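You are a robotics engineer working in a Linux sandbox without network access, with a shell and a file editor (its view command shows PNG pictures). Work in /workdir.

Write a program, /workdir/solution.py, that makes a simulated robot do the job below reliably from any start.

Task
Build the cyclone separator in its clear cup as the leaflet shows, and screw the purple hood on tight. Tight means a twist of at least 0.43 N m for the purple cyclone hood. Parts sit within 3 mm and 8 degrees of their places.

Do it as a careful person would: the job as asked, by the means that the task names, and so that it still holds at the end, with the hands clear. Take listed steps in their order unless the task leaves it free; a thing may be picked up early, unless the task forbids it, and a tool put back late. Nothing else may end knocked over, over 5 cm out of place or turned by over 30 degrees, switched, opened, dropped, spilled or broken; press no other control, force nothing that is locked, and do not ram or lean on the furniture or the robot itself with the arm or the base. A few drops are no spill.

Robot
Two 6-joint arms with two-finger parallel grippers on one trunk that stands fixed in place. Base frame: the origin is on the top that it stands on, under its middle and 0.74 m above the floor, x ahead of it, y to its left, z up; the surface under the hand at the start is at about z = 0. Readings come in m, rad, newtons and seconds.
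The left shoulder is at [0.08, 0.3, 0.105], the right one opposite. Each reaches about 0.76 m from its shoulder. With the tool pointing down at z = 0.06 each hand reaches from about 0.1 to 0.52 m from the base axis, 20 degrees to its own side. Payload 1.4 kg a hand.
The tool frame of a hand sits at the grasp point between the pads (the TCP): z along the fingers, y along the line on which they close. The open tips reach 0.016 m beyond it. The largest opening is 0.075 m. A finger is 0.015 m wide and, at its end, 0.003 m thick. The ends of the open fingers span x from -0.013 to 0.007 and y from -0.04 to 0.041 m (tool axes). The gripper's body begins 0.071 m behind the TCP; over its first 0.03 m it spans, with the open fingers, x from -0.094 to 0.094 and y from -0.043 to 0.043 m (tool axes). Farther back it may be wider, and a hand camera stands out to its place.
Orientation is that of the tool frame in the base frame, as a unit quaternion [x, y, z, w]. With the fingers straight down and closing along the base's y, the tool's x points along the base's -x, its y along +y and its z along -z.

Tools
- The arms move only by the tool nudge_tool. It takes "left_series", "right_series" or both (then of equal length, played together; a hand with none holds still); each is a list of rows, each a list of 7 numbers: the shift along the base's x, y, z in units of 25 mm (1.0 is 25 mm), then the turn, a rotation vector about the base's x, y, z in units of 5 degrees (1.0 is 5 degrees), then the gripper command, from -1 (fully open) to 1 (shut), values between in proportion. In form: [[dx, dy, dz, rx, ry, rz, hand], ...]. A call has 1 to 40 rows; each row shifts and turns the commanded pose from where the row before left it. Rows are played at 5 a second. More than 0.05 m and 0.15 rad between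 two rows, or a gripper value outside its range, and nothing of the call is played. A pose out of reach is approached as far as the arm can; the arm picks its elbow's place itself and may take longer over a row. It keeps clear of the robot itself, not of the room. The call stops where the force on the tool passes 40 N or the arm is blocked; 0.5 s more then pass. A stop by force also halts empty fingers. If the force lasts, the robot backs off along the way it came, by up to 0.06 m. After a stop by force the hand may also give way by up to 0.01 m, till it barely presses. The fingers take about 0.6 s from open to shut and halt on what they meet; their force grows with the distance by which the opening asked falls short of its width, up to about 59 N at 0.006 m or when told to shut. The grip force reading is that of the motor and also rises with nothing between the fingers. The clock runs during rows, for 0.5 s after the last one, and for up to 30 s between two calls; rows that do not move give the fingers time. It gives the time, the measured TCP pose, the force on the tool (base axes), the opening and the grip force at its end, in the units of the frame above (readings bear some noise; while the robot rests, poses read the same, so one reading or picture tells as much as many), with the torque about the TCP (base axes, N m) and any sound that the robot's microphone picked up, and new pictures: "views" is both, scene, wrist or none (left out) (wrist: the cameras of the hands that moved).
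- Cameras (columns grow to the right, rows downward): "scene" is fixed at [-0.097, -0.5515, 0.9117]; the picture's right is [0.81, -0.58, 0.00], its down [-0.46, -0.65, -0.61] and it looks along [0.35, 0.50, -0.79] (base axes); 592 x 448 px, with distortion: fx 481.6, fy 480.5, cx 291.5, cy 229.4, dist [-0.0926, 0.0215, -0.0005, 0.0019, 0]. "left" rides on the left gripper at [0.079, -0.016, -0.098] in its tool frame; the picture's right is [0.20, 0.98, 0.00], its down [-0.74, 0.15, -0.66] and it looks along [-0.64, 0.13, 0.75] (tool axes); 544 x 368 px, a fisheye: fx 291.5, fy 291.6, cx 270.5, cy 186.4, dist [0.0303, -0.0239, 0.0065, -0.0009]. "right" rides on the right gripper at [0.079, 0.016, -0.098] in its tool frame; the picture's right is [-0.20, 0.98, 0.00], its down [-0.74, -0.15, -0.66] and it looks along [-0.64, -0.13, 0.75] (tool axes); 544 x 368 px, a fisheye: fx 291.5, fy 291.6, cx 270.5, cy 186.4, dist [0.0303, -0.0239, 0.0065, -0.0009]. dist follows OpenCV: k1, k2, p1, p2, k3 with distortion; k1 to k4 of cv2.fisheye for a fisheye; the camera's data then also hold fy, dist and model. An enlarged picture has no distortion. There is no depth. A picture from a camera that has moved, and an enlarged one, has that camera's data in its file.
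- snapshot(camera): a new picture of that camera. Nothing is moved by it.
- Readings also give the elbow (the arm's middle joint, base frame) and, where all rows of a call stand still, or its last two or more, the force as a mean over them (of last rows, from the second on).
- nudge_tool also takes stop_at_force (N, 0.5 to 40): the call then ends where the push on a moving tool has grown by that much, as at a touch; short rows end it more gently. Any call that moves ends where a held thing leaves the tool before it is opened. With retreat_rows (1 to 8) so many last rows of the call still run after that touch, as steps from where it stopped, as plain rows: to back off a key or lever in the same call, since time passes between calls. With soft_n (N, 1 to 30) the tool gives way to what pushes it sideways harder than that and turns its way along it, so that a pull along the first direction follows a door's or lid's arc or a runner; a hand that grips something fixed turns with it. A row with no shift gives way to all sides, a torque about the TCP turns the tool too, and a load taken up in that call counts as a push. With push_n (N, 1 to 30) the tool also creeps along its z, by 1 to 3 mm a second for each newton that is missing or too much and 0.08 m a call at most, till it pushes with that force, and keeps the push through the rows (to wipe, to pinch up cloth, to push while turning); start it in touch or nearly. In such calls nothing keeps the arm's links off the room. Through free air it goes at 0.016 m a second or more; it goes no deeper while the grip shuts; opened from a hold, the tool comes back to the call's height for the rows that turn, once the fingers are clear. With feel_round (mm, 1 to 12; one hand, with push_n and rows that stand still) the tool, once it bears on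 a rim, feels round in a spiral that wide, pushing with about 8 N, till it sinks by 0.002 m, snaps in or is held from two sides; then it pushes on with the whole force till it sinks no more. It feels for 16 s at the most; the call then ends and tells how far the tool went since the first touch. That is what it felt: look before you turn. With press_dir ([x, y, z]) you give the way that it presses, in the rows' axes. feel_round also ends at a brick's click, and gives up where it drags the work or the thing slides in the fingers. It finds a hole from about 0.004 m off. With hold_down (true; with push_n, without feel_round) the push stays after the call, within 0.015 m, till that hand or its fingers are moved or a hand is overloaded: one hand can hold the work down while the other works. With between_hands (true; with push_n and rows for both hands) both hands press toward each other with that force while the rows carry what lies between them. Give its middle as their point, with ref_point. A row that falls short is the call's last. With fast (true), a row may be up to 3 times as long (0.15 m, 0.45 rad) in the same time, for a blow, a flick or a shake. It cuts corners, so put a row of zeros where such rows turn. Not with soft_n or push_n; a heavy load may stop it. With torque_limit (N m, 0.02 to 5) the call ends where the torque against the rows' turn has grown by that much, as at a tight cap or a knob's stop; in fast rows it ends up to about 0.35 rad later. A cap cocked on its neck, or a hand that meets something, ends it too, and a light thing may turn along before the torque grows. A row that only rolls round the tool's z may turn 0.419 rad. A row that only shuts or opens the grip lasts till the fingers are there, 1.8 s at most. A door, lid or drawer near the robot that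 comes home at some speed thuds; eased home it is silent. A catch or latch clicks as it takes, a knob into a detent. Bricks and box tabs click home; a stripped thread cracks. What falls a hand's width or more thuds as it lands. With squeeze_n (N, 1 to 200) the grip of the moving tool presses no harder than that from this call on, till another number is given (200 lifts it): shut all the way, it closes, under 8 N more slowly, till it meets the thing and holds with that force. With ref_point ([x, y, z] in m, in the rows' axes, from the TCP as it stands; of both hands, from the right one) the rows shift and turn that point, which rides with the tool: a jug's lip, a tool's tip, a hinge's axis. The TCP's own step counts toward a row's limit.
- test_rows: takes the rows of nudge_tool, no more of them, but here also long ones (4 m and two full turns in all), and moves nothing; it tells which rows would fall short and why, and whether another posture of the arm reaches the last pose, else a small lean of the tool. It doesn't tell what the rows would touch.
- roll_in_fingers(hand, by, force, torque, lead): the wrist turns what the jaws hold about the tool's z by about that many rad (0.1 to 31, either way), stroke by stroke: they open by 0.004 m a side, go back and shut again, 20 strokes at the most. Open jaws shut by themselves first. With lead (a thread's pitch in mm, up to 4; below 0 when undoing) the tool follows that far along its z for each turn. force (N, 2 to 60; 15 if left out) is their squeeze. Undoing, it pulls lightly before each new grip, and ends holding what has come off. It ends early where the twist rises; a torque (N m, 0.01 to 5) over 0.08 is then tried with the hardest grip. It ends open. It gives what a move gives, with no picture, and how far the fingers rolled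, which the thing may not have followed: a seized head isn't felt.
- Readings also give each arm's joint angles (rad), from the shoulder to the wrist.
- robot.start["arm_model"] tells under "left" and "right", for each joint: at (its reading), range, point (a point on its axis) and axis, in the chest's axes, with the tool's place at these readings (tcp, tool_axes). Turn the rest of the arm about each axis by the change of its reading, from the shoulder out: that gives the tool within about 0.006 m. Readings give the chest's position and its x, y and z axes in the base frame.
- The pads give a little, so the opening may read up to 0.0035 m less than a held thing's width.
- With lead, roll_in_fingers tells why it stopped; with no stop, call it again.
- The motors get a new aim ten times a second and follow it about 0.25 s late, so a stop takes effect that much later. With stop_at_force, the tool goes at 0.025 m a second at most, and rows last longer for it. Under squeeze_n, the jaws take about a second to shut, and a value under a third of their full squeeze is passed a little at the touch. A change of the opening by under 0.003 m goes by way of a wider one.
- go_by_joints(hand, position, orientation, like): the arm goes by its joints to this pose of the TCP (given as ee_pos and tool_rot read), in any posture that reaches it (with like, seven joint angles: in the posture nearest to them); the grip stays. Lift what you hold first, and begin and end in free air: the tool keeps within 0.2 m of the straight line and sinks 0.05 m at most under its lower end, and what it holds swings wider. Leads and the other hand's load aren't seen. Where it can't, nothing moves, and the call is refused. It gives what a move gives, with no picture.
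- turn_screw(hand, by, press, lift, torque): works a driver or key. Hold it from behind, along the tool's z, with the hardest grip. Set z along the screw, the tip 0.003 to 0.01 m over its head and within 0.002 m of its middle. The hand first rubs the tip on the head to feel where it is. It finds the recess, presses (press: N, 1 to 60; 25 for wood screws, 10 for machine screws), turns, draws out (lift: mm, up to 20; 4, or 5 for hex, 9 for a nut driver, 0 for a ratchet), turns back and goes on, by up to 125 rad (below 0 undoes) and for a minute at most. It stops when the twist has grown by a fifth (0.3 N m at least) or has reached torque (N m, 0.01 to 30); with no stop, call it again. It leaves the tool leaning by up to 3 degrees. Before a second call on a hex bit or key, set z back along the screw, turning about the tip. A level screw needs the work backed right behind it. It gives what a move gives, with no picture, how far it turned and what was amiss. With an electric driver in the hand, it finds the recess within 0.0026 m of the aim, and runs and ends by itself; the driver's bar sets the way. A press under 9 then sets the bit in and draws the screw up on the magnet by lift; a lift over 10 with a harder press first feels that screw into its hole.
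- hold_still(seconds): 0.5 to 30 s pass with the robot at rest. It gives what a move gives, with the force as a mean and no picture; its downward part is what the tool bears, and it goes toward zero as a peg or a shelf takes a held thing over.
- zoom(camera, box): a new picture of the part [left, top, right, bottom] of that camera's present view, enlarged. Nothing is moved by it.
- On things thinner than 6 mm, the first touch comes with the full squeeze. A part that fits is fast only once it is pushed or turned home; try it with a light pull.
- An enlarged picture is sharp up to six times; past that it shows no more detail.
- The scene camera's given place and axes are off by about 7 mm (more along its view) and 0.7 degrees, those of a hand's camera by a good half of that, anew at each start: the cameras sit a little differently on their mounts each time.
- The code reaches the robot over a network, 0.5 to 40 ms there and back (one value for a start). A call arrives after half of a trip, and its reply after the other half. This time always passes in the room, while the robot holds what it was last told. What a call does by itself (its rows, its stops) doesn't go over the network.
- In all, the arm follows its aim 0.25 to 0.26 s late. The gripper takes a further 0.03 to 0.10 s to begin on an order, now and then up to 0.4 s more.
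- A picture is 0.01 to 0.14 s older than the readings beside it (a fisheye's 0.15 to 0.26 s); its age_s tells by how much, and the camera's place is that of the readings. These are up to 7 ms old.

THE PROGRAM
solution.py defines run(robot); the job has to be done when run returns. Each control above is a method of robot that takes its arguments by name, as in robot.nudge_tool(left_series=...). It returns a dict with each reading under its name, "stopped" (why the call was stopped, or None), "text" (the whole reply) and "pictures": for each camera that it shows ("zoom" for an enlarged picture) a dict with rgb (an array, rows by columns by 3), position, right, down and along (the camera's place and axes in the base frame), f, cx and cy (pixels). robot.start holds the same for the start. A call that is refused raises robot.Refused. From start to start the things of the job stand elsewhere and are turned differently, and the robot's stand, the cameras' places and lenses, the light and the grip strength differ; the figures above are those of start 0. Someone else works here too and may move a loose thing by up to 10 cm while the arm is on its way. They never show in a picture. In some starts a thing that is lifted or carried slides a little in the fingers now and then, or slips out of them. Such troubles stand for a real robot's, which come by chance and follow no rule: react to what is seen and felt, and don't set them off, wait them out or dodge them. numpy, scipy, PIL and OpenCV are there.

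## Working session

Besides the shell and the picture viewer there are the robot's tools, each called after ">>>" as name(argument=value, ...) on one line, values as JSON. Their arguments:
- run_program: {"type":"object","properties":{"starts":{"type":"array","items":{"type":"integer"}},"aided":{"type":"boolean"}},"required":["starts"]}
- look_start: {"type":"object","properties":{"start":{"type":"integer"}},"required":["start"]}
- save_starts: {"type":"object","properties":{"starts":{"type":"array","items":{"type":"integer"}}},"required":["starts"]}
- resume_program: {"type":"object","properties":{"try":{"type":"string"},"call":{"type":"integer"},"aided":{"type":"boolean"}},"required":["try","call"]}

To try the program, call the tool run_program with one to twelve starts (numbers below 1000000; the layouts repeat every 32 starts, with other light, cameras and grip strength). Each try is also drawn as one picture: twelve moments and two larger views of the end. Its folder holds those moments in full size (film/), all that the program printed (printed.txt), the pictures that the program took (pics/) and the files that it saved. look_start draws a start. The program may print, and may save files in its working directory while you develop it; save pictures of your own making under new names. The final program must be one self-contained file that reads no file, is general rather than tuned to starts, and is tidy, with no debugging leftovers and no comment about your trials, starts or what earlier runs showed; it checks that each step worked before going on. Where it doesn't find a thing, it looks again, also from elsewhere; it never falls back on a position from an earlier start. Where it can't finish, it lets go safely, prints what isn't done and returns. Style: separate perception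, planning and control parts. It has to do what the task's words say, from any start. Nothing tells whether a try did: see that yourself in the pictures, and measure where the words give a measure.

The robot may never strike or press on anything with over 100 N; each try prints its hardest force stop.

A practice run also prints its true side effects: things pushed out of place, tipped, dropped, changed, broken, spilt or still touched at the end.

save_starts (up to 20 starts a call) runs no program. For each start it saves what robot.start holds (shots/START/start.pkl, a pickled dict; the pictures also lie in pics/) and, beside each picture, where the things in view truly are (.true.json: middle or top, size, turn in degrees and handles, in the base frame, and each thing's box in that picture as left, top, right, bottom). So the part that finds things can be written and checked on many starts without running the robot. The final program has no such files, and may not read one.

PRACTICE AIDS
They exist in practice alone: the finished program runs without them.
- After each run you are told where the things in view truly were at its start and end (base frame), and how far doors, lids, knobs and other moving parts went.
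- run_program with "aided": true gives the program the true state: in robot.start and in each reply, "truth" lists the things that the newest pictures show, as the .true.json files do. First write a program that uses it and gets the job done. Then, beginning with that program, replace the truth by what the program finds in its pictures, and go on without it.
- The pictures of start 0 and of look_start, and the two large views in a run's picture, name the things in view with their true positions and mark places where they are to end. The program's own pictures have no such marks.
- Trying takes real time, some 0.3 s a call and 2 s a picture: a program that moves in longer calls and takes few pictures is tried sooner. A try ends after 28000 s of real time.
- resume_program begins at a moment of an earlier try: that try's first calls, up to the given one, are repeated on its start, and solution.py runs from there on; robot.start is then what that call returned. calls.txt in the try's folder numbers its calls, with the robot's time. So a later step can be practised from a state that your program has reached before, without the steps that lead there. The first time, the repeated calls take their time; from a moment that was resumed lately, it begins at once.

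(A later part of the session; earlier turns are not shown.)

```bash
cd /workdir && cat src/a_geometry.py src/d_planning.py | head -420
```

```text
"""Builds the cyclone separator in its cup and screws the hood on.

The file has five parts: geometry (poses, kinematics, the parts' shapes),
perception (finding things in pictures, calibrating the arms), planning
(grasps and collision-free paths), control (moves, grips, screwing) and the
job that ties them together. Units are metres and radians; poses are 4x4
matrices in the base frame, and most helpers also take stacks of them.
"""
import itertools
from collections import Counter
from contextlib import suppress
from dataclasses import dataclass, field, replace
from functools import cached_property

import cv2
import numpy as np
from scipy.optimize import linear_sum_assignment
from scipy.spatial.transform import Rotation

MM = 0.001
DEG = np.pi / 180
SIX_WAYS = np.vstack([np.eye(3), -np.eye(3)])


class Trouble(Exception):
    """A step did not work; it may be tried again."""


class OutOfReach(Trouble):
    """The arm cannot take a posture, so the step has to be tried in another way."""


MISHAPS = (Trouble, ValueError)     # the latter where readings leave a computation without answer


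# =============================================================================
# Geometry: poses
# =============================================================================

def shift(x=0.0, y=0.0, z=0.0):
    x, y, z = np.broadcast_arrays(x, y, z)
    pose = np.zeros(x.shape + (4, 4)) + np.eye(4)
    pose[..., 0, 3], pose[..., 1, 3], pose[..., 2, 3] = x, y, z
    return pose


def turn(axis, angle):
    i, j = (axis + 1) % 3, (axis + 2) % 3
    pose = np.zeros(np.shape(angle) + (4, 4)) + np.eye(4)
    pose[..., i, i] = pose[..., j, j] = np.cos(angle)
    pose[..., j, i] = np.sin(angle)
    pose[..., i, j] = -np.sin(angle)
    return pose


def rx(angle):
    return turn(0, angle)


def ry(angle):
    return turn(1, angle)


def rz(angle):
    return turn(2, angle)


inv = np.linalg.inv
norm = np.linalg.norm


def place(pose):
    return pose[..., :3, 3]


def apply(pose, points):
    """The points (n x 3) carried by each pose."""
    return points @ pose[..., :3, :3].swapaxes(-1, -2) + pose[..., None, :3, 3]


def frame(axes, origin):
    """The pose with these three axes (made square) and this origin."""
    u, _, vt = np.linalg.svd(np.array(axes, float).T)
    pose = shift(*origin)
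    pose[:3, :3] = u @ vt
    return pose


def twist(step, centre):
    """Shift by step[:3] and turn by the rotation vector step[3:] about centre."""
    step = np.asarray(step, float)
    rotation = Rotation.from_rotvec(step[..., 3:].reshape(-1, 3)).as_matrix()
    pose = np.zeros(step.shape[:-1] + (4, 4)) + np.eye(4)
    pose[..., :3, :3] = rotation.reshape(step.shape[:-1] + (3, 3))
    pose[..., :3, 3] = centre + step[..., :3] - pose[..., :3, :3] @ centre
    return pose


def gap(to, start):
    """The shift and rotation vector that lead from one pose to another."""
    rotation = to[..., :3, :3] @ start[..., :3, :3].swapaxes(-1, -2)
    vector = Rotation.from_matrix(rotation.reshape(-1, 3, 3)).as_rotvec()
    return np.concatenate([place(to) - place(start),
                           vector.reshape(rotation.shape[:-1])], -1)


def line(start, end, count=8):
    """Poses evenly spaced on the straight way, both ends included."""
    steps = np.linspace(0, 1, count)[:, None] * gap(end, start)
    return twist(steps, place(start)) @ start


def tilt(pose):
    return np.arccos(np.clip(pose[..., 2, 2], -1, 1))


def heading(pose):
    return np.arctan2(pose[1, 0] - pose[0, 1], pose[0, 0] + pose[1, 1])


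def levelled(pose, height=0.0):
    return shift(*place(pose)[:2], height) @ rz(heading(pose))


def wrap(angle, period=2 * np.pi):
    return (angle + period / 2) % period - period / 2


def grid(*axes):
    """All combinations of the values, as one flat array for each axis."""
    return [values.ravel() for values in np.meshgrid(*axes, indexing="ij")]


def span(limit, step):
    count = round(limit / step)
    return np.arange(-count, count + 1) * step


# =============================================================================
# Geometry: the arms
# =============================================================================

SIDE = {"left": 1.0, "right": -1.0}
BASE = np.array([0.06, 0.30, 0.105])
SHOULDER, UPPER_ARM, FOREARM, WRIST, CRANK = 0.02, 0.264, 0.2523, 0.074, 0.2402
FLANGE_TO_TCP = shift(0.044, 0, 0.1663)
JOINT_LOW = np.array([-2.58, -1.535, 0.55, -1.5359, 0.035, -2.059])     # the elbow stays bent
JOINT_HIGH = np.array([3.019, 2.059, 3.054, 1.5359, 3.1067, 2.059])
SAG = np.array([(0, 0.4, 0, 0, 0, 0), (0, 0.25, 0.2, 0, 0, 0), (0, 0.07, 0.07, 0.65, 0, 0)]) * DEG
FULL_OPENING = 0.075
DOWN = np.diag([-1.0, 1.0, -1.0, 1.0])


def pointing(yaw, pitch, roll=0.0):
    """The tool facing along yaw, its fingers pitched outward from straight down."""
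    return rz(yaw) @ ry(-pitch) @ rx(roll) @ DOWN


def link_poses(side, joints):
    """Poses of the upper arm, the forearm, the wrist link and the tool."""
    q = np.moveaxis(joints, -1, 0)
    upper = shift(*BASE * (1, side, 1)) @ rz(-side * q[0]) @ shift(SHOULDER) @ ry(q[1])
    fore = upper @ shift(z=UPPER_ARM) @ ry(q[2] - CRANK)
    wrist = fore @ shift(z=FOREARM) @ ry(q[3] + CRANK)
    flange = wrist @ shift(z=WRIST) @ rx(-side * (q[4] - np.pi / 2)) @ rz(-side * q[5])
    return upper, fore, wrist, flange @ FLANGE_TO_TCP


def forward(side, joints):
    return link_poses(side, joints)[3]


def backward(side, tool):
    """The joint angles for tool poses; NaN where they are too far away."""
    x, y, z = np.moveaxis(place(tool @ inv(FLANGE_TO_TCP)) - BASE * (1, side, 1), -1, 0)
    azimuth = np.arctan2(y, x)
    local = rz(-azimuth) @ tool
    sway = -np.arcsin(np.clip(local[..., 1, 2], -1, 1))
    slope = np.arctan2(local[..., 0, 2], local[..., 2, 2]) % (2 * np.pi)
    rest = rx(-sway) @ ry(-slope) @ local
    roll = np.arctan2(rest[..., 1, 0], rest[..., 0, 0])
    out = np.hypot(x, y) - SHOULDER - WRIST * np.sin(slope)
    up = z - WRIST * np.cos(slope)
    cosine = (out ** 2 + up ** 2 - UPPER_ARM ** 2 - FOREARM ** 2) / (2 * UPPER_ARM * FOREARM)
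    bend = np.arccos(np.where(np.abs(cosine) < 1, cosine, np.nan))
    lean = np.arctan2(out, up) - np.arctan2(FOREARM * np.sin(bend),
                                            UPPER_ARM + FOREARM * np.cos(bend))
    return np.stack([-side * azimuth, lean, bend + CRANK, slope - lean - bend - CRANK,
                     np.pi / 2 - side * sway, -side * roll], -1)


def joint_room(joints):
    """The least distance to a joint limit; negative where there is no solution."""
    room = np.minimum(joints - JOINT_LOW, JOINT_HIGH - joints).min(-1)
    return np.nan_to_num(room, nan=-1.0)


def sag(joints):
    """How far the three lifting joints give under the arm's own weight."""
    levers = np.sin(np.cumsum(joints[..., 1:4], -1) - (0, CRANK, 0))
    return levers @ SAG


class ArmModel:
    """Where the tool and the hand camera truly are for given joint readings.

    The 18 errors are six joint offsets, a twist of the arm's base and a twist
    of the camera on its mount.
    """

    def __init__(self, side, mount, errors=np.zeros(18)):
        self.side, self.nominal_mount, self.errors = side, mount, errors
        self.foot = BASE * (1, side, 0)
        self.base = twist(errors[6:12], self.foot)
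        self.mount = twist(errors[12:], place(mount)) @ mount

    def changed(self, step):
        return ArmModel(self.side, self.nominal_mount, self.errors + step)

    def links(self, joints):
        true = joints + self.errors[:6] + sag(joints)
        return [self.base @ pose for pose in link_poses(self.side, true)]

    def tool(self, joints):
        return self.links(joints)[3]

    def camera(self, joints):
        return self.tool(joints) @ self.mount

    def solve(self, tool):
        joints = backward(self.side, inv(self.base) @ tool) - self.errors[:6]
        return joints - sag(joints)


# =============================================================================
# Planning: clearance and paths
# =============================================================================

ROOMY = 0.05        # clearances above this are all the same
TIGHT = 0.003       # the least clearance that is allowed
BERTH = 0.025       # the clearance wanted on the way
ROW_TIME = 0.2


@dataclass
class Load:
    """A part in the fingers, with its pose in the tool frame."""
    thing: Thing
    pose: np.ndarray


@dataclass
class Space:
    """All that one arm has to keep clear of."""
    model: ArmModel
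    things: list
    other_arm: np.ndarray       # balls that fill it
    floor: float = 0.0          # the hand stays above this height
    setbacks: list = ()         # tool poses at which moves have failed

    def among(self, things):
        return replace(self, things=[*self.things, *things])

    def aversion(self, tools):
        """A cost for tool poses that are like those of the setbacks."""
        alike = np.zeros(tools.shape[:-2])
        for failed in self.setbacks:
            alike += np.exp(-((gap(tools, failed) / np.repeat([0.04, 25 * DEG], 3)) ** 2).sum(-1))
        return 1.5 * alike ** 2

    def clearance(self, joints, opening, load=None, target=None):
        """The least distance to anything, for each set of joint angles.

        With a target the hand is at work on it: the fingers may touch it, and
        may come closer to the table and the assembly, which are known best.
        """
        tool = self.model.tool(joints)
        fingers = moved_balls(tool, finger_balls(opening))
        links, hand = np.split(arm_balls(self.model, joints), [sum(map(len, LINK_BALLS))], 1)
        if load:
            hull = load.thing.kind.shape.hull
            carried = moved_balls(tool @ load.pose, np.c_[hull, np.zeros(len(hull))])
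            hand = np.concatenate([hand, carried], 1)
        leeway = 3 if target else 1
        tips = (fingers[..., 2] - fingers[..., 3]).min(1) - self.floor
        found = [np.where(tips > 0.0015, ROOMY, tips) if target else tips,
                 (hand[..., 2] - hand[..., 3]).min(1) - self.floor]
        for thing in self.things:
            if load and thing is load.thing:
                continue
            found.append(self.to_thing(thing, hand))
            if thing.kind is not ARM_FOOT:
                found.append(self.to_thing(thing, links))
            if thing is not target:
                found.append(self.to_thing(thing, fingers) * (leeway if thing.fixed else 1))
        found.append(body_room(self.model.side, joints, opening) + 2 * TIGHT)
        found.append(self.to_balls(np.concatenate([links, hand, fingers[:, ::6]], 1)[:, ::2],
                                   self.other_arm[None]) - 0.02)
        return np.minimum(np.min(found, 0), ROOMY)

    @staticmethod
    def to_thing(thing, balls):
        reach = thing.kind.shape.size + ROOMY + balls[..., 3]
        near = ((balls[..., :3] - thing.middle) ** 2).sum(-1) < reach ** 2
        distance = np.full(near.shape, np.inf)
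        if near.any():
            distance[near] = thing.distance(balls[near][:, :3]) - balls[near][:, 3]
        return distance.min(1)

    @staticmethod
    def to_balls(balls, others):
        a, b = balls[..., :3], others[..., :3]
        square = ((a * a).sum(-1)[:, :, None] + (b * b).sum(-1)[:, None]
                  - 2 * a @ b.swapaxes(1, 2))
        return (np.sqrt(np.abs(square)) - balls[..., 3:] - others[:, None, :, 3]).min((1, 2))


def efforts(model, joints):
    """How long each leg between joint angles is, turns counted as metres too."""
    tools = model.tool(joints)
    steps = gap(tools[1:], tools[:-1])
    return np.max([norm(steps[:, :3], axis=1), 0.33 * norm(steps[:, 3:], axis=1),
                   0.25 * np.abs(np.diff(joints, axis=0)).max(1)], 0)


def timed(model, corners, speed):
    """Joint angles row by row along the corners, starting and ending gently."""
    dense = np.vstack([np.linspace(a, b, 6)[:-1] for a, b in zip(corners, corners[1:])]
                      + [corners[-1]])
    along = np.r_[0, np.cumsum(efforts(model, dense) + 1e-9)]
    count = int(np.ceil(along[-1] / (speed * ROW_TIME)))
    ticks = np.linspace(0, along[-1], 4 * count + 1)
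    even = np.c_[tuple(np.interp(ticks, along, column) for column in dense.T)]
    padded = np.pad(even, ((4, 4), (0, 0)), "edge")
    return np.lib.stride_tricks.sliding_window_view(padded, 5, axis=0).mean(-1)[::4]


def raised(model, joints, random, count=150):
    """Joint angles that lift the hand from here, by various amounts and ways."""
    tool = model.tool(joints)
    out = (place(tool) - model.foot) * (1, 1, 0)
    radius = norm(out)
    rise, pull, lean = random.random((3, count, 1))
    steps = np.c_[rise * (0, 0, 0.22) + pull ** 2 * (0.3 - radius) * out / radius,
                  lean ** 2 * np.cross(out / radius, (0, 0, 1)) * 35 * DEG]
    options = model.solve(twist(steps, place(tool)) @ tool)
    return np.vstack([joints, options[joint_room(options) > 0.04]])


def routes(space, start, end, opening, load=None, berth=BERTH):
    """Collision-free ways between two postures, as lists of corners, best first."""
    random = np.random.default_rng(0)
    first, second = (raised(space.model, joints, random) for joints in (start, end))
    picks = [(0, 0)] + [(random.integers(len(first)) * (random.random() > 0.2),
                         random.integers(len(second)) * (random.random() > 0.2))
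                        for _ in range(120)]
    ways = [np.array([start, first[i], second[j], end]) for i, j in dict.fromkeys(picks)]
    lengths = [efforts(space.model, way).sum() for way in ways]
    at_ends = space.clearance(np.array([start, end]), opening, load)
    least = min(TIGHT * berth / BERTH, at_ends.min() - 0.001)
    found = []
    for index in np.argsort(lengths):
        if len(found) > 2 and lengths[index] > sorted(cost for cost, _ in found)[1]:
            break
        clear = space.clearance(timed(space.model, ways[index], 0.06), opening, load)
        if clear.min() > least:
            crowding = np.maximum(1 - clear / berth, 0) ** 2
            found.append((lengths[index] + 0.4 * crowding.sum(), index))
    return [ways[index] for _, index in sorted(found)[:4]]


def swung(side, outward, radius, height, pitch):
    """Postures in which the whole arm is turned outward by so many degrees."""
    return backward(side, shift(*BASE * (1, side, 0)) @ rz(side * np.multiply(outward, DEG))
                    @ shift(radius, 0, height) @ pointing(0, np.multiply(pitch, DEG)))


def parkings(side):
    """Postures that are turned away from the other arm: two folded, two stretched out low."""
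    return np.vstack([swung(side, (45, 80), 0.25, 0.28, 42),
                      swung(side, (90, 140), 0.55, 0.22, 70)])


def peeks(side):
    """Postures for a look before the robot that are safe without knowing the bench."""
    return swung(side, (-55, -20), 0.2, 0.21, 22)


def lookouts(space, count=2500):
    """Assorted postures in which the hand is well clear of everything."""
    low, high = (-110, 0.1, 0.14, -75, -10, -25), (110, 0.5, 0.32, 75, 55, 25)
    azimuth, radius, height, yaw, pitch, roll = np.random.default_rng(0).uniform(
        low, high, (count, 6)).T
    joints = space.model.solve(shift(*space.model.foot) @ rz(azimuth * DEG)
                               @ shift(radius, 0, height)
                               @ pointing(yaw * DEG, pitch * DEG, roll * DEG))
    joints = joints[joint_room(joints) > 0.07]
    return joints[space.clearance(joints, FULL_OPENING) > BERTH]


# =============================================================================
# Planning: which hand grips a part how
# =============================================================================

PITCHES = np.arange(-30, 61, 5) * DEG
ALL_PITCHES = np.arange(-180, 180, 5) * DEG
SPINS = np.arange(24) * 15 * DEG
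SKEWS = span(45, 15) * DEG
BACK_OFF = shift(z=-0.045)
LOOK_ABOVE = 0.007
LIFT = 0.025
LEAST_ROOM = 0.01
DETOUR_COST = 12.0
HIGHEST_COST = 45.0
STROKE_STEP = 5 * DEG
PRESS, TOUCH = 0.007, 0.001     # how far the aim goes beyond a seat: to press home, to set down


@dataclass
class Spot:
```

```bash
cd /workdir && cat src/a_geometry.py src/d_planning.py | tail -n +421; cat src/e_control.py
```

```text
    """Where a part is to be put, and the heights above it that matter on the way."""
    pose: np.ndarray
    entry: float = 0.005
    clear: float = LIFT
    final: bool = False
    period: float = 0.0
    depth: float = PRESS
    neighbours: tuple = ()      # things that may come to stand round it

    def above(self, height):
        return shift(z=height) @ self.pose


@dataclass
class Move:
    """One pick and place; the grip is the tool's pose in the part's frame."""
    cost: float
    hand: str
    thing: Thing
    grip: np.ndarray
    spot: Spot

    @property
    def tool(self):
        return self.thing.pose @ self.grip


def openings(kind):
    """The fingers' opening before they grip a part, and when they let it go."""
    width = kind.width * MM
    return min(width + 0.024, FULL_OPENING), width + 0.011


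def grips(kind):
    """Tool poses in the part's frame: a row for each way to hold it, a column for each spin."""
    pitch, side = grid(ALL_PITCHES if kind.lying else PITCHES, (-1, 1) if kind.aside else (0,))
    height = (kind.tips + 5 * np.cos(pitch) + 6.5 * np.abs(np.sin(pitch))) * MM
    ways = shift(0, side * kind.aside * MM, height) @ pointing(0, pitch) @ shift(*-PAD)
    return rz(SPINS) @ ways[:, None]


def posture_cost(space, tools, opening, load=None, target=None):
    """What speaks against each tool pose: tight room, joint limits, a long reach."""
    joints = space.model.solve(tools)
    room = joint_room(joints)
    valid = room > LEAST_ROOM
    cost = np.full(room.shape, np.inf)
    if valid.any():
        clear = space.clearance(joints[valid], opening, load, target)
        reach = norm((place(tools[valid]) - space.model.foot)[:, :2], axis=1)
        cost[valid] = np.where(clear > 0, (0.02 / np.clip(clear, 1e-4, 0.02)) ** 2 - 1, np.inf)
        cost[valid] += (np.maximum(0.15 / room[valid], 1) ** 2 - 1 + ((reach - 0.3) / 0.25) ** 2
                        + (joints[valid][:, 5] / (90 * DEG)) ** 2)
    return cost


def worst_cost(space, stages, opening, target):
    """The highest cost over the stages; the fingers should close along a level line."""
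    slant = np.abs(stages[0][..., 2, 1])
    cost = np.where(slant < np.sin(31 * DEG), (slant / 0.2) ** 2, np.inf)
    for tools in stages:
        cost[joint_room(space.model.solve(tools)) < LEAST_ROOM] = np.inf
    for tools in stages:
        viable = np.isfinite(cost)
        cost[viable] = np.maximum(cost[viable],
                                  posture_cost(space, tools[viable], opening, target=target))
    return cost


def lift_height(space, thing, pose):
    """How far a part has to go straight up from the pose to be free of all else."""
    hull = thing.at(pose).hull
    near = [other for other in space.things if other is not thing
            and norm(other.middle - place(pose)) < other.kind.shape.size + 0.15]
    for height in np.arange(LIFT, 0.1, 0.01):
        if all(other.distance(hull + (0, 0, height)).min() > TIGHT for other in near):
            break
    return height


def pick_cost(space, thing, pose, grip):
    tools = pose @ grip
    lifted = shift(z=lift_height(space, thing, pose)) @ tools
    cost = worst_cost(space, [tools, tools @ BACK_OFF, lifted], openings(thing.kind)[0], thing)
    pitch = np.arctan2(-grip[..., 2, 0], -grip[..., 2, 2])
    return cost + np.minimum(((pitch - 22 * DEG) / (20 * DEG)) ** 2, 6)


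def over_spot(model, kind, spot, grip):
    """The tool with the part over the assembly, leaning it as little as the reach allows."""
    out = (place(spot.pose) - model.foot) * (1, 1, 0)
    axis = np.cross(out / norm(out), (0, 0, 1))
    tools = None
    for lean in np.array([18, 12, 6, 0]) * DEG:
        part = spot.above(spot.clear + kind.shape.radius * np.sin(lean))
        option = twist(np.r_[0, 0, 0, axis * lean], place(part)) @ part @ grip
        fits = joint_room(model.solve(option)) > 0.06
        tools = option if tools is None else np.where(fits[..., None, None], option, tools)
    return tools


def place_cost(space, thing, spot, grip):
    tools = spot.pose @ grip
    stages = [tools, tools @ BACK_OFF, spot.above(spot.entry + LOOK_ABOVE) @ grip,
              over_spot(space.model, thing.kind, spot, grip)]
    return worst_cost(space.among(spot.neighbours), stages, openings(thing.kind)[1], thing)


def spin_to(target, pose, period):
    """The turn about the target's axis that it allows and that is nearest to the pose."""
    spin = heading(inv(target) @ pose)
    return round(spin / period) * period if period else spin


def tool_for(arm, target, period):
    """The tool pose that brings the arm's load to the target with the least turning."""
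    return target @ rz(spin_to(target, arm.held.pose, period)) @ inv(arm.load.pose)


def pairings(period):
    """Which spins at the pick (rows) go with which at the place (columns)."""
    if not period:
        return np.zeros((len(SPINS), len(SPINS)))
    return np.where(np.abs(wrap(SPINS[:, None] - SPINS, period)) < DEG, 0, np.inf)


def least_sum(picking, placing):
    """The cost of the best move, from the costs of each way of holding at both its ends."""
    return (picking + placing).min(-1)


class MovePlanner:
    """Finds the best way of bringing parts to spots, in the world as it stands."""

    def __init__(self, spaces):
        self.spaces = spaces
        self.known = {}

    def table(self, cost_of, thing, where):
        """The costs of picking at a pose, or of placing at a spot, by hand, way and spin."""
        grip, picks = grips(thing.kind), cost_of is pick_cost
        pose = where if picks else where.pose
        key = (pose.tobytes(), thing if picks else len(where.neighbours))
            costs = np.array([cost_of(space, thing, where, grip) for space in self.spaces.values()])
            self.known[key] = np.where(costs < HIGHEST_COST, costs, np.inf)
        return self.known[key] + [space.aversion(pose @ grip) for space in self.spaces.values()]

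    def picking(self, things, poses):
        return np.array([self.table(pick_cost, thing, pose).min(2).ravel()
                         for thing, pose in zip(things, poses)])

    def placing(self, thing, spots):
        return np.array([self.table(place_cost, thing, spot).min(2).ravel() for spot in spots])

    def pose_to_grip(self, thing):
        """A lying part that is hard to get at is gripped askew, and turns as the fingers close."""
        if tilt(thing.pose) < 45 * DEG:
            return thing.pose
        pivot = place(thing.pose @ shift(z=thing.kind.tips * MM))
        poses = twist(np.outer(SKEWS, (0, 0, 0, 0, 0, 1)), pivot) @ thing.pose
        return poses[(self.picking(itertools.repeat(thing), poses).min(1)
                      + 20 * np.abs(SKEWS)).argmin()]

    def direct(self, thing, pose, spot):
        """The best single move from the pose to the spot."""
        cost = (self.table(pick_cost, thing, pose)[..., None] + pairings(spot.period)
                + self.table(place_cost, thing, spot)[:, :, None])
        hand, way, spin, _ = np.unravel_index(cost.argmin(), cost.shape)
        grip = inv(thing.pose) @ pose @ grips(thing.kind)[way, spin]
        return Move(cost.min(), list(self.spaces)[hand], thing, grip, spot)

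    def match(self, things, spots):
        """The part and spot to begin with: the pair that would lose most by waiting."""
        crowded = [replace(spot, neighbours=[Thing(things[0].kind, other.pose, fixed=True)
                                             for other in spots if other is not spot])
                   for spot in spots] if len(spots) > 1 else spots
        picking = self.picking(things, [thing.pose for thing in things])[:, None]
        now, later = (np.minimum(least_sum(picking, self.placing(things[0], ends)), HIGHEST_COST)
                      for ends in (spots, crowded))
        urgency = later - 1.5 * now
        i, j = max(zip(*linear_sum_assignment(now + 0.5 * later)), key=lambda pair: urgency[pair])
        return things[i], spots[j]

    def first_move(self, thing, spot, stopovers):
        """The first move on the best way to the spot, which may lead over two stopovers."""
        pose = self.pose_to_grip(thing)
        direct = self.direct(thing, pose, spot)
        if direct.cost < DETOUR_COST + 6 or not stopovers:
            return direct
        picking = self.picking(itertools.repeat(thing), [other.pose for other in stopovers])
        placing = self.placing(thing, stopovers)
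        onward = least_sum(picking, self.placing(thing, [spot])) + DETOUR_COST
        hops = least_sum(picking[:, None], placing) + DETOUR_COST
        onward = np.minimum(onward, (hops + onward).min(1))
        whole = least_sum(self.picking([thing], [pose]), placing) + onward
        if whole.min() < direct.cost:
            return self.direct(thing, pose, stopovers[whole.argmin()])
        return direct


def screwing_stroke(spaces, hood):
    """The hand and the grips, in clockwise order, of the best stroke on the hood."""
    yaws = -np.arange(72 + 20) * STROKE_STEP
    grip = rz(yaws) @ grips(HOOD)[:, :1]
    tools = shift(*place(hood.pose)) @ grip
    best = (np.inf, None, None)
    for hand, space in spaces.items():
        stages = [tools, shift(z=0.006) @ tools, tools @ BACK_OFF]
        cost = worst_cost(space, stages, openings(HOOD)[0], hood)
        cost += ((PITCHES[:, None] - 20 * DEG) / (20 * DEG)) ** 2 + space.aversion(tools)
        for count in (21, 17, 13, 9):
            worst = np.lib.stride_tricks.sliding_window_view(cost, count, axis=1).max(-1)
            way, first = np.unravel_index(worst.argmin(), worst.shape)
            total = worst[way, first] + 100 / count
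            if total < best[0]:
                best = (total, hand, grip[way, first:first + count])
    return best[1:]


# =============================================================================
# Control: one arm
# =============================================================================

FRICTION_LAG = np.array([0.3, 0.75, 0.5, 0.45, 0.3, 0.3]) * DEG
BACKLASH = np.array([0.175, 0, 0, 0, 0, 0]) * DEG
TRAVEL, CARRY, APPROACH, INSERT = 0.2, 0.15, 0.06, 0.03     # metres a second
ROW_UNITS = np.repeat([25 * MM, 5 * DEG], 3)
MOST_ROWS = 40
EACH = np.arange(6)


class Link:
    """The robot and its latest readings."""

    def __init__(self, robot):
        self.robot, self.readings = robot, dict(robot.start)

    def call(self, control, **arguments):
        try:
            reply = getattr(self.robot, control)(**arguments)
        except self.robot.Refused as refusal:
            raise Trouble(f"{control} was refused: {refusal}") from None
        self.readings.update(reply)
        return reply


class Arm:
    """Moves one arm through joint angles, making up for the lag of its soft joints."""

    def __init__(self, link, name):
        self.link, self.name, self.side = link, name, SIDE[name]
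        self.aim = self.readout
        self.trend = np.zeros(6, int)                       # the way each joint last turned
        self.lags = np.outer((0, 1, -1), FRICTION_LAG)      # one row for each trend
        self.opening, self.load = FULL_OPENING, None
        self.goal, self.setbacks = None, []                 # tool poses: at work, and failed at
        self.home, self.parking = self.readout, parkings(self.side)[0]
        camera = reported_pose(link.readings["pictures"][name])
        tool = shift(*self.read("ee_pos"))
        tool[:3, :3] = Rotation.from_quat(self.read("tool_rot")).as_matrix()
        self.calibration = Calibration(ArmModel(self.side, inv(tool) @ camera))

    def read(self, what):
        return np.array(self.link.readings[f"{self.name}_{what}"])

    @property
    def readout(self):
        return np.delete(self.read("joint angles"), 2)

    @property
    def joints(self):
        return self.readout - self.trend * BACKLASH

    @property
    def model(self):
        return self.calibration.model

    @property
    def tool(self):
        return self.model.tool(self.joints)

    @property
    def width(self):
        return float(self.read("gripper_width"))

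    @property
    def held(self):
        """The part in the fingers, where it now is."""
        return self.load.thing.at(self.tool @ self.load.pose)

    def series(self, aims):
        poses = forward(self.side, np.vstack([self.aim, aims]))
        fingers = np.full(len(aims), 1 - 2 * self.opening / FULL_OPENING)
        rows = np.c_[gap(poses[1:], poses[:-1]) / ROW_UNITS, fingers]
        return {f"{self.name}_series": rows.tolist()}

    def accepts(self, corners):
        """Whether the robot itself would let the arm move through these joint angles."""
        aims = self.aims_along(corners, TRAVEL)[0]
        aims = aims[::-(len(aims) // MOST_ROWS + 1)][::-1]
        return "every row is in reach" in self.link.call("test_rows", **self.series(aims))["text"]

    def corners_through(self, tools):
        """Joint angles along the straight lines between the tool poses."""
        corners = self.model.solve(np.vstack([line(a, b)[1:] for a, b in zip(tools, tools[1:])]))
        if joint_room(corners).min() < -0.01:
            raise OutOfReach(f"the {self.name} arm cannot reach that far")
        return corners

    def play(self, aims, **options):
        aims = np.vstack([self.aim, aims])
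        parts = (efforts(self.model, aims) / 0.044).astype(int) + 1
        aims = np.vstack([np.linspace(a, b, n + 1)[1:] for a, b, n in zip(aims, aims[1:], parts)])
        for first in range(0, len(aims), MOST_ROWS):
            batch = aims[first:first + MOST_ROWS]
            stopped = self.link.call("nudge_tool", **self.series(batch), **options)["stopped"]
            self.aim = self.readout if stopped else batch[-1]
            if stopped:
                raise Trouble(f"the {self.name} arm was stopped: {stopped}")

    def reset_aim(self):
        """Makes the robot's commanded pose the present one, from which rows then count."""
        aim = self.readout
        tool = forward(self.side, aim)
        self.link.call("go_by_joints", hand=self.name, position=place(tool).tolist(),
                       orientation=Rotation.from_matrix(tool[:3, :3]).as_quat().tolist(),
                       like=self.read("joint angles").tolist())
        self.aim = aim

    def aims_along(self, corners, speed):
        """Aims that run ahead of each joint that has to turn; the last trend; which ones turn."""
        reached, trend = self.joints, self.trend
        aim = self.readout + np.clip(self.aim - self.readout, self.lags[-1], self.lags[1])
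        aims, driven = [], np.zeros(6, bool)
        for joints in timed(self.model, np.vstack([reached, corners]), speed)[1:]:
            ahead = joints - reached
            turns = (np.abs(ahead) > 0.1 * DEG) | (driven & (ahead * trend > 0))
            trend = np.where(turns, np.sign(ahead), trend).astype(int)
            reached, driven = np.where(turns, joints, reached), driven | turns
            aim = np.where(turns, joints + trend * BACKLASH + self.lags[trend, EACH], aim)
            aims.append(aim)
        return aims, trend, driven

    def follow(self, corners, speed, touching=False):
        """Moves through the joint angles; in free air it checks the result and learns the lags."""
        aims, self.trend, driven = self.aims_along(corners, speed)
        self.play(aims + aims[-1:] * (speed > INSERT))
        if touching:
            return
        if efforts(self.model, np.array([self.joints, corners[-1]]))[0] > 0.024:
            self.reset_aim()
            raise Trouble(f"the {self.name} arm fell short")
        surprise = np.clip(self.aim - self.readout - self.lags[self.trend, EACH], -DEG, DEG)
        self.lags[self.trend, EACH] += 0.5 * driven * surprise
        self.lags[-self.trend, EACH] += 0.2 * driven * surprise

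    def straight(self, tools, speed, touching=False):
        """Moves the tool in straight lines through the poses."""
        self.follow(self.corners_through([self.tool, *tools]), speed, touching)

    def settle(self, tool, point, tolerance):
        """Corrects the tool till a point on it is within the tolerance, seen from above.

        The joints move in small jerks, so the tolerance grows from try to try.
        """
        for allowed in tolerance * 1.2 ** np.arange(7):
            if norm((apply(self.tool, point[None]) - apply(tool, point[None]))[0, :2]) < allowed:
                break
            self.straight([tool], INSERT)

    def set_fingers(self, opening, **options):
        self.opening = opening
        self.play([self.aim] * 3, **options)

    def holds(self, kind):
        return self.opening == 0 and abs(self.width / MM - kind.width) < kind.slack

    def grip(self, thing):
        self.set_fingers(0.0, squeeze_n=thing.kind.squeeze)
        if not self.holds(thing.kind):
            raise Trouble(f"the fingers closed to {self.width / MM:.0f} mm")
        pose = inv(self.tool) @ thing.pose
        across = np.cross((0, 1, 0), pose[:3, 2])       # the pads turn its axis square to them
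        squaring = np.r_[0, 0, 0, across / norm(across) * np.arcsin(pose[1, 2])]
        self.load = Load(thing, twist(squaring, PAD) @ pose)

    def let_go(self, opening):
        """Stops pressing, then opens the fingers."""
        self.play([self.readout])
        self.load = None
        self.set_fingers(opening)


# =============================================================================
# Control: the hands' ways over the bench
# =============================================================================

TALLEST_PART = 0.11


class Mover:
    """Brings one hand at a time from posture to posture, while the other is parked."""

    def __init__(self, arms, bench):
        self.arms, self.bench, self.active = arms, bench, None

    def space(self, arm, high=False):
        """What the arm has to avoid; high also keeps it above parts that are not known."""
        other, = (other for other in self.arms.values() if other is not arm)
        return Space(arm.model, self.bench.obstacles, arm_balls(other.model, other.parking),
                     TALLEST_PART if high else 0.0, arm.setbacks)

    def spaces(self):
        return {name: self.space(arm) for name, arm in self.arms.items() if arm.calibration.done}

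    def rise(self):
        """Lifts both hands from where they start, and parks them."""
        for arm in self.arms.values():
            up = shift(z=0.015) @ arm.tool
            leaning = shift(*place(up)[:2], 0.2) @ pointing(0, 25 * DEG)
            arm.follow(arm.model.solve(np.array([up, leaning])), CARRY, touching=True)
            arm.reset_aim()
            self.park(arm)

    def travel(self, arm, end, opening=None, then=None):
        """Moves the arm to the joint angles, provided that it can then go on to a tool pose."""
        if joint_room(end) < 0:
            raise OutOfReach(f"the {arm.name} arm cannot reach that far")
        if self.active not in (None, arm):
            self.park(self.active)
        if opening not in (None, arm.opening):
            arm.set_fingers(opening)
        width = max(arm.opening, arm.width)
        space = self.space(arm, high=bool(self.bench.missing()))
        if space.clearance(np.array([arm.joints, end]), width, arm.load).min() < TIGHT:
            space = self.space(arm)
        onward = [] if then is None else arm.corners_through([arm.model.tool(end), then])
        for way in routes(space, arm.joints, end, width, arm.load):
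            if arm.accepts([*way[1:], *onward]):
                self.active = arm
                arm.follow(way[1:], CARRY if arm.load else TRAVEL)
                return
        raise OutOfReach(f"no free way was found for the {arm.name} arm")

    def approach(self, arm, near, goal, opening=None):
        """Travels to a tool pose near the goal; if the arm cannot, it shuns that goal from now."""
        arm.goal = goal
        try:
            self.travel(arm, arm.model.solve(near), opening, then=goal)
        except OutOfReach:
            arm.setbacks += [goal, goal]
            return False
        return True

    def park(self, arm):
        if np.abs(arm.joints - arm.parking).max() > 3 * DEG:
            self.travel(arm, arm.parking)
        self.active = None

    def back_off(self, arm):
        """Draws the hand back along its fingers, or else upward, as far as it can."""
        tools = np.array([arm.tool @ BACK_OFF, shift(z=0.045) @ arm.tool, shift(z=0.02) @ arm.tool])
        for tool in tools[joint_room(arm.model.solve(tools)) > 0][:1]:
            arm.straight([tool], APPROACH)
```

```bash
cd /workdir && cat src/f_scouting.py
```

```text
# =============================================================================
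# The job: what is known of the bench
# =============================================================================

SEARCH_ORDER = [STAND, HOOD, SKIRT, DISC, CONE, DECK, SHROUD, CARTRIDGE, TUBE]
BEFORE_THE_ROBOT = ((0.3, 0.0), 0.2, 0.5)
CUP_RADIUS = 0.061


def distance_on_table(points, things):
    return np.min([thing.distance(points * (1, 1, 0) + (0, 0, 0.008)) for thing in things], 0)


class Bench:
    """The things that have been found, and the spots where parts may go."""

    def __init__(self):
        self.things, self.jig = [], None
        self.lost = {}          # by kind, the part that went missing last, as it was then
        self.robot_base = np.eye(4)

    @property
    def surroundings(self):
        fixtures = [Thing(MAST, self.robot_base)]
        fixtures += [Thing(ARM_FOOT, self.robot_base @ shift(*BASE * (1, side, 0)))
                     for side in SIDE.values()]
        if self.jig:
            fixtures += [Thing(zone, self.jig.pose) for zone in (LEAFLET_ZONE, NEIGHBOUR_ZONES)]
        return fixtures

    @property
    def known(self):
        return self.things + self.surroundings

    @property
    def obstacles(self):
        return self.known + self.sought

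    @property
    def sought(self):
        """The lost parts that have not been found again."""
        return [self.lost[kind] for kind in self.missing() if kind in self.lost]

    @property
    def region(self):
        """The centre and half sizes of the area in which parts may lie."""
        return (0.3, place(self.jig.pose)[1]), 0.32, 0.46

    @property
    def assembly(self):
        """The jig and the parts that are built in, from the bottom up."""
        return [thing for thing in self.things if thing.fixed]

    @property
    def to_do(self):
        return BUILD_ORDER[len(self.assembly[1:]):]

    def loose(self, kind):
        return [thing for thing in self.things if thing.kind is kind and not thing.fixed]

    def but(self, thing):
        return [other for other in self.things if other is not thing]

    def over_cup(self, thing):
        return norm((thing.middle - place(self.jig.pose))[:2]) < CUP_RADIUS

    def missing(self):
        """How many of each kind have not been found."""
        lacking = {kind: max(1, BUILD_ORDER.count(kind)) - sum(t.kind is kind for t in self.things)
                   for kind in SEARCH_ORDER}
        return {kind: count for kind, count in lacking.items() if count > 0}

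    def lose(self, thing):
        self.things, self.lost[thing.kind] = self.but(thing), thing

    def hiding_places(self):
        """Points at which the missing things may be, and how likely each is."""
        table = table_points(*self.region, 0.025) + (0, 0, 0.02)
        table = table[distance_on_table(table, self.known) > 0.005]
        points, weights = [table], [np.full(len(table), 1 / len(table))]
        top = self.assembly[-1].hull[:, 2].max()
        for last in self.sought:
            near = np.exp(-(norm((table - last.middle)[:, :2], axis=1) / 0.12) ** 2) + 1e-9
            points += [table, circle(HOLE_CIRCLE, 8, top + 0.005) + place(self.jig.pose)]
            weights += [3 * near / near.sum(), np.full(8, 2 if self.over_cup(last) else 0.1)]
        return np.vstack(points), np.concatenate(weights)

    def seats(self, kind):
        """The places in the assembly that are open to a part of this kind."""
        axis = self.jig.pose @ shift(z=kind.seat * MM) @ rz(np.pi / 2)
        holes = circle(HOLE_CIRCLE, 6) if kind is CONE else np.zeros((1, 3))
        taken = [place(thing.pose) for thing in self.assembly if thing.kind is kind]
        return [Spot(pose, (kind.entry - kind.seat) * MM, (kind.clear - kind.seat) * MM, True,
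                     kind.period, TOUCH if kind.floats else PRESS)
                for pose in axis @ shift(*holes.T)
                if all(norm(place(pose) - other) > 0.015 for other in taken)]

    def stopovers(self, thing, pose):
        """Spots near the pose where the part may be put down, to be gripped anew."""
        kind = thing.kind
        points = table_points((0.32, place(self.jig.pose)[1]), 0.2, 0.36, 0.04)
        room = distance_on_table(points, self.but(thing) + self.surroundings)
        points = points[room > kind.shape.size + 0.025]
        points = points[np.argsort(norm(points - place(pose), axis=1))]
        spots = [Spot(shift(*point)) for point in points[::len(points) // 12 + 1]]
        if kind is CONE:
            spots = [Spot(stand.pose @ shift(x * MM, y * MM, 0.010), 0.030, 0.048)
                     for stand in self.loose(STAND) for x, y, _, _ in STAND_HOLES]
            spots = [spot for spot in spots if all(
                norm(place(spot.pose) - place(cone.pose)) > 0.015 for cone in self.loose(CONE))]
        if kind.lying and tilt(pose) > 45 * DEG:
            spots += [Spot(lying) for point in points[:32:8]
                      for lying in resting_poses(kind, point, True)[::3]]
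        return spots


# =============================================================================
# The job: taking pictures
# =============================================================================

class Eyes:
    """Takes pictures, and knows where their cameras were and what the robot covers."""

    def __init__(self, link, arms, bench):
        self.link, self.arms, self.bench = link, arms, bench
        self.first_pictures = link.readings["pictures"]
        self.scene_pose = reported_pose(self.first_pictures["scene"])
        self.table_tints = {camera: [] for camera in self.first_pictures}
        self.scene_helps = True

    def pose(self, camera):
        arm = self.arms.get(camera)
        return arm.model.camera(arm.joints) if arm else self.scene_pose

    def view(self, camera, picture):
        covers = [moved_balls(self.bench.robot_base, balls) for balls in MAST_COVERS]
        for name, arm in self.arms.items():
            margin = 0.008 if name != camera else 0.004 if arm.calibration.tcp is None else 0.0005
            groups = arm_covers(arm.model, arm.joints, arm.width, margin)
            covers += groups[:-1] if name == camera else groups
        view = View(picture, self.pose(camera), covers)
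        view.table_tint = np.median(self.table_tints[camera] or [TABLE_TINT], 0)
        return view

    def wide(self, camera):
        view = self.view(camera, self.link.call("snapshot", camera=camera)["pictures"][camera])
        tint = view.measure_table(table_points(*BEFORE_THE_ROBOT, 0.012), self.bench.things)
        if tint is not None:
            self.table_tints[camera].append(tint)
            view.table_tint = np.median(self.table_tints[camera], 0)
        return view

    def zoom(self, camera, box):
        return self.view(camera, self.link.call("zoom", camera=camera, box=box)["pictures"]["zoom"])

    def close(self, camera, points):
        """An enlarged view of the points."""
        lens = Lens(self.first_pictures[camera])
        return self.zoom(camera, lens.box_round(apply(inv(self.pose(camera)), points), 75))

    def tiles(self, region):
        """Enlarged views of the scene camera that together show the region."""
        whole = self.scene_past([])
        points = table_points(*region, 0.02) + (0, 0, 0.025)
        pixels = whole.project(points[whole.shows(points)])
        if not len(pixels) or not self.scene_helps:
            return []
        picture = np.array([whole.lens.width, whole.lens.height])
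        size = picture * np.clip(whole.scale(points.mean(0)) / 1000, 1 / 6, 1)
        low = np.minimum(pixels.min(0) - 0.05 * size, picture - size).clip(0)
        high = np.minimum(pixels.max(0) - 0.95 * size, picture - size).clip(low)
        counts = np.ceil((high - low) / (0.9 * size)).astype(int) + 1
        corners = np.c_[tuple(grid(*map(np.linspace, low, high, counts)))]
        return [self.zoom("scene", [int(value) for value in (*corner, *(corner + size))])
                for corner in corners
                if (np.abs(pixels - corner - size / 2) < 0.45 * size).all(1).sum() > 10]

    def scene_past(self, covers):
        """What the scene camera would show past these groups of balls."""
        return View(self.first_pictures["scene"], self.scene_pose, covers)

    def would_show(self, arm, postures, points):
        """Which points the hand camera would show well, from each posture."""
        covers = arm_covers(arm.model, arm.joints, FULL_OPENING, 0.006)[4:-1]
        now = View(self.first_pictures[arm.name], self.pose(arm.name), covers)
        alike = apply(now.pose @ inv(arm.model.camera(postures)), points)
        return (now.shows(alike) & now.lens.inside(now.project(alike), 25)
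                & (now.scale(alike) > 1.1 * DETAIL))


# =============================================================================
# The job: finding the things and keeping track of them
# =============================================================================

class Scout:
    """Looks for things with all three cameras, and checks on them as the work goes on."""

    def __init__(self, arms, bench, eyes, mover):
        self.arms, self.bench, self.eyes, self.mover = arms, bench, eyes, mover

    def survey(self):
        self.bench.jig = self.jig_from_above() or self.jig_from_the_hands()
        self.bench.things = [self.bench.jig]
        views = self.eyes.tiles(self.bench.region)
        for arm in sorted(self.arms.values(),
                          key=lambda arm: -norm(arm.model.foot - self.bench.jig.middle)):
            views += self.calibrate(arm)
        ready = [arm for arm in self.arms.values() if arm.calibration.done]
        if not ready:
            raise Trouble("no hand camera could make out the jig")
        drift = [place(arm.model.tool(arm.home) - forward(arm.side, arm.home)) for arm in ready]
        self.bench.robot_base = shift(*np.mean(drift, 0)[:2])
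        self.search(views)

    def jig_from_above(self):
        """Finds the jig with the scene camera, whose pose is then counted from it."""
        points = table_points(*BEFORE_THE_ROBOT, 0.02)
        weights = np.ones(len(points))
        for needed in (0.8, 0.65, 0.5):
            weights[self.clear_view(points, weights)] *= 10
            self.eyes.wide("scene")
            views = self.eyes.tiles(BEFORE_THE_ROBOT)
            for jig in find(views, JIG, 1, BEFORE_THE_ROBOT, [], SURE - 0.1):
                jig = Thing(JIG, levelled(jig.pose), fixed=True)
                view = self.eyes.close("scene", jig.hull)
                pose, fit = measure_camera(view, jig, 0.5, SCENE_CAMERA_DOUBT)
                if fit.support > SURE - 0.1 and view.shows(jig.dabs).mean() >= needed:
                    self.eyes.scene_pose = pose
                    return jig
                weights[norm(points - place(jig.pose), axis=1) < 0.13] *= 10
        return None

    def clear_view(self, points, weights):
        """Parks the arms where they hide least of the weighted points; which ones stay hidden."""
        in_view, hidden = self.eyes.scene_past([]).shows(points), np.zeros(len(points), bool)
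        for arm in self.arms.values():
            postures = parkings(arm.side)
            covers = (arm_covers(arm.model, joints, FULL_OPENING, 0.008) for joints in postures)
            covered = in_view & ~np.array([self.eyes.scene_past(c).shows(points) for c in covers])
            best = (covered @ weights / weights.sum() + 0.02 * np.arange(len(postures))).argmin()
            arm.parking, hidden = postures[best], hidden | covered[best]
            self.mover.park(arm)
        return hidden

    def jig_from_the_hands(self):
        """Finds the jig with a hand camera; the scene camera, which cannot, is then left aside."""
        self.eyes.scene_helps = False
        for arm in self.arms.values():
            for posture in peeks(arm.side):
                self.mover.travel(arm, posture)
                view = self.eyes.wide(arm.name)
                spots = peaks_on_table([view], JIG, BEFORE_THE_ROBOT, [], False)
                for spot in itertools.islice(spots, 6):
                    pose, fit = measure_camera(view, Thing(JIG, shift(*spot)), 9, HAND_CAMERA_DOUBT)
                    if fit.support > SURE:
                        # The camera's place is known better than its aim.
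                        there = (shift(*place(view.pose)) @ rz(heading(fit.motion))
                                 @ shift(*spot - place(pose)))
                        return Thing(JIG, levelled(there), fixed=True)
        raise Trouble("the jig with the cup was not found")

    def calibrate(self, arm, wanted=6):
        """Sights the jig from several postures; gives the wide views that were taken."""
        jig, calibration = self.bench.jig, arm.calibration
        postures = lookouts(self.mover.space(arm, high=True), 6000)
        shown = self.eyes.would_show(arm, postures, jig.dabs).mean(1)
        postures, shown, views = postures[shown > 0.65], shown[shown > 0.65], []
        for _ in range(min(2 * wanted, len(postures))):
            away = norm(place(arm.model.camera(postures)) - jig.middle, axis=1)
            worth = (calibration.gain(postures) + 8 * shown - 10 * away
                     - 0.5 * np.abs(postures - arm.joints).max(1))
            shown[worth.argmax()] = -np.inf
            try:
                self.mover.travel(arm, postures[worth.argmax()], FULL_OPENING)
            except Trouble:
                continue
            views += self.sight_jig(arm)
            if len(views) == wanted:
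                break
        if calibration.done:
            calibration.tcp = measure_tcp(views, arm.model.nominal_mount)
            calibration.solve()
        return views

    def sight_jig(self, arm):
        jig, calibration = self.bench.jig, arm.calibration
        wide = self.eyes.wide(arm.name)
        for doubt in sorted({np.clip(3 * calibration.doubt(arm.joints), 2, 9), 9}):
            pose, fit = measure_camera(wide, jig, doubt, HAND_CAMERA_DOUBT)
            if fit.support > SURE - 0.1:
                close = self.eyes.close(arm.name, apply(wide.pose @ inv(pose), jig.hull))
                close.pose = pose
                wide.pose, fit = measure_camera(close, jig, 0.5, HAND_CAMERA_DOUBT)
                if fit.support > SURE - 0.05:
                    calibration.add(arm.joints, wide.pose, fit.information)
                    return [wide]
        return []

    def search(self, views, looks=8):
        """Finds the missing things, looking with the hands where the views show nothing."""
        bench, arm, seen = self.bench, None, []
        points, weights = bench.hiding_places()
        for look in range(looks + 1):
            seen += views
            self.find_on_table(views, SURE + 0.07)
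            for lost in bench.sought if arm else ():
                self.find_off_table(arm, lost, seen)
            if not bench.missing() or not looks:
                return
            if look < looks:
                for view in views:
                    searched = view.unhidden(points, bench.things) & (view.scale(points) > DETAIL)
                    weights[searched & (points[:, 2] < 0.05)] *= 0.2
                arm, shown = self.look_at(points, weights, seen)
                weights[shown] *= 0.5
                views = [self.eyes.wide(arm.name)]
        self.find_on_table(seen, SURE - 0.1)

    def find_on_table(self, views, least):
        """Adds the missing things that the views show with at least that credibility."""
        bench = self.bench
        for kind, count in bench.missing().items():
            bench.things += find(views, kind, count, bench.region, bench.known, least)

    def find_off_table(self, arm, lost, views):
        """Looks for a lost part in its seats, and on or against other things."""
        bench, kind = self.bench, lost.kind
        for seat in bench.seats(kind) if kind in bench.to_do[:1] else ():
            if views[-1].shows(place(seat.above(seat.entry))):
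                found = self.inspect(arm, Thing(kind, seat.pose), seat)
                if found:
                    return bench.things.append(found)
        places = perches(kind, lost.middle, bench.things)
        for middle in itertools.islice(peaks_on_perches(views, kind, places, bench.things), 3):
            if views[-1].shows(middle):
                view = self.eyes.close(arm.name, middle + (kind.shape.size + 0.015) * SIX_WAYS)
                found = find_fallen(view, kind, middle, bench.things)
                if found:
                    return bench.things.append(found)

    def look_at(self, points, weights, earlier):
        """Brings a hand camera near the weighted points from a new side; the arm and its points."""
        options = []
        for name in self.mover.spaces():
            arm = self.arms[name]
            postures = lookouts(self.mover.space(arm, high=True))
            shown = self.eyes.would_show(arm, postures, points)
            eyes = place(arm.model.camera(postures))
            rays = eyes[:, None] - points
            worth = (shown * rays[..., 2] / (rays ** 2).sum(-1)) @ weights
            for view in earlier:
                worth *= np.minimum(norm(eyes - place(view.pose), axis=1) / 0.2, 1)
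            worth *= 1.5 if arm is self.mover.active else 1
            options += [(worth[i], arm, postures[i], shown[i]) for i in np.argsort(-worth)[:6]]
        for _, arm, posture, shown in sorted(options, key=lambda option: -option[0]):
            with suppress(Trouble):
                self.mover.travel(arm, posture, FULL_OPENING)
                return arm, shown
        raise Trouble("neither hand can look round")

    def follow_moves(self, views, things):
        """Finds those of the things again that someone has moved; whether there were any."""
        bench, moved = self.bench, False
        for thing in (thing for thing in things if not thing.fixed):
            found = find_moved(views, thing, bench.but(thing) + bench.surroundings)
            if found:
                thing.pose, moved = found.pose, True
        return moved

    def update(self, kind):
        """Brings the bench up to date before a part of this kind is fetched."""
        views = self.eyes.tiles(self.bench.region)
        self.follow_moves(views, self.bench.things)
        if self.bench.missing():
            if self.mover.active:
                views.append(self.eyes.wide(self.mover.active.name))
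            urgent = kind in self.bench.missing() and (
                kind in self.bench.lost or not self.bench.loose(kind))
            self.search(views, looks=8 if urgent else 0)

    def confirm(self, arm, thing):
        """Measures a part that the hand is about to grip; Trouble if anything has been moved."""
        others, expected = self.bench.but(thing), thing.at(thing.pose)
        if self.follow_moves([self.eyes.wide(arm.name)], others):
            raise Trouble("something near it has been moved")
        view = self.eyes.close(arm.name, np.vstack([thing.hull + 0.012, thing.hull - 0.012]))
        fit = measure_loose(view, thing, others)
        if fit.support < SURE or has_left([view], thing.at(fit.pose), others):
            self.bench.lose(thing)
            raise Trouble("it is no longer where it was seen")
        thing.pose = fit.pose
        if max(apart(thing, expected), norm(place(thing.pose - expected.pose))) > 0.012:
            raise Trouble("it has been moved")

    def check_grip(self, arm):
        """Measures how the part sits in the fingers."""
        if not arm.holds(arm.load.thing.kind):
            raise Trouble("it has slipped from the fingers")
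        view = self.eyes.close(arm.name, arm.held.hull)
        fit = measure_held(view, arm.held, self.bench.but(arm.load.thing), arm.tool)
        if fit.support > SURE - 0.1:
            arm.load.pose = inv(arm.tool) @ fit.pose

    def apparent(self, arm, spot, part):
        """The spot's pose as the hand camera sees it past the part, and the view that shows it."""
        if not spot.final:
            return spot.pose, self.eyes.close(arm.name, part.hull)
        assembly = self.bench.assembly
        view = self.eyes.close(arm.name, np.vstack([part.hull, *(t.hull for t in assembly[-7:])]))
        loose = [thing for thing in self.bench.but(arm.load and arm.load.thing) if not thing.fixed]
        target = measure_assembly(view, assembly, [part, *loose]).motion @ spot.pose
        # The parts below may have shifted; so for one that floats the arm's reckoning counts more.
        return line(spot.pose, target, 6)[2] if part.kind.floats else target, view

    def inspect(self, arm, part, spot):
        """Looks for the part at a spot; gives it as it is found there, fixed if it sits well."""
        kind, others = part.kind, self.bench.things
        target, view = self.apparent(arm, spot, part)
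        spin = rz(spin_to(spot.pose, part.pose, spot.period))
        fit = measure_seated(view, part.at(target @ spin), others)
        if credibility(view, kind, fit, others) < SURE - 0.05:
            return None
        found, wanted = Thing(kind, spot.pose @ inv(target) @ fit.pose), part.at(spot.pose @ spin)
        miss, (aside, askew) = found.middle - wanted.middle, kind.leeway
        if (spot.final and norm(miss[:2]) < aside * MM and miss[2] < 3.5 * MM
                and norm(gap(found.pose, wanted.pose)[3:]) < askew * DEG):
            # Each cone draws the deck along to where it belongs.
            pose = wanted.pose if kind in (DECK, CONE) else found.pose
            return Thing(kind, levelled(pose, place(spot.pose)[2]), fixed=True)
        return found
```

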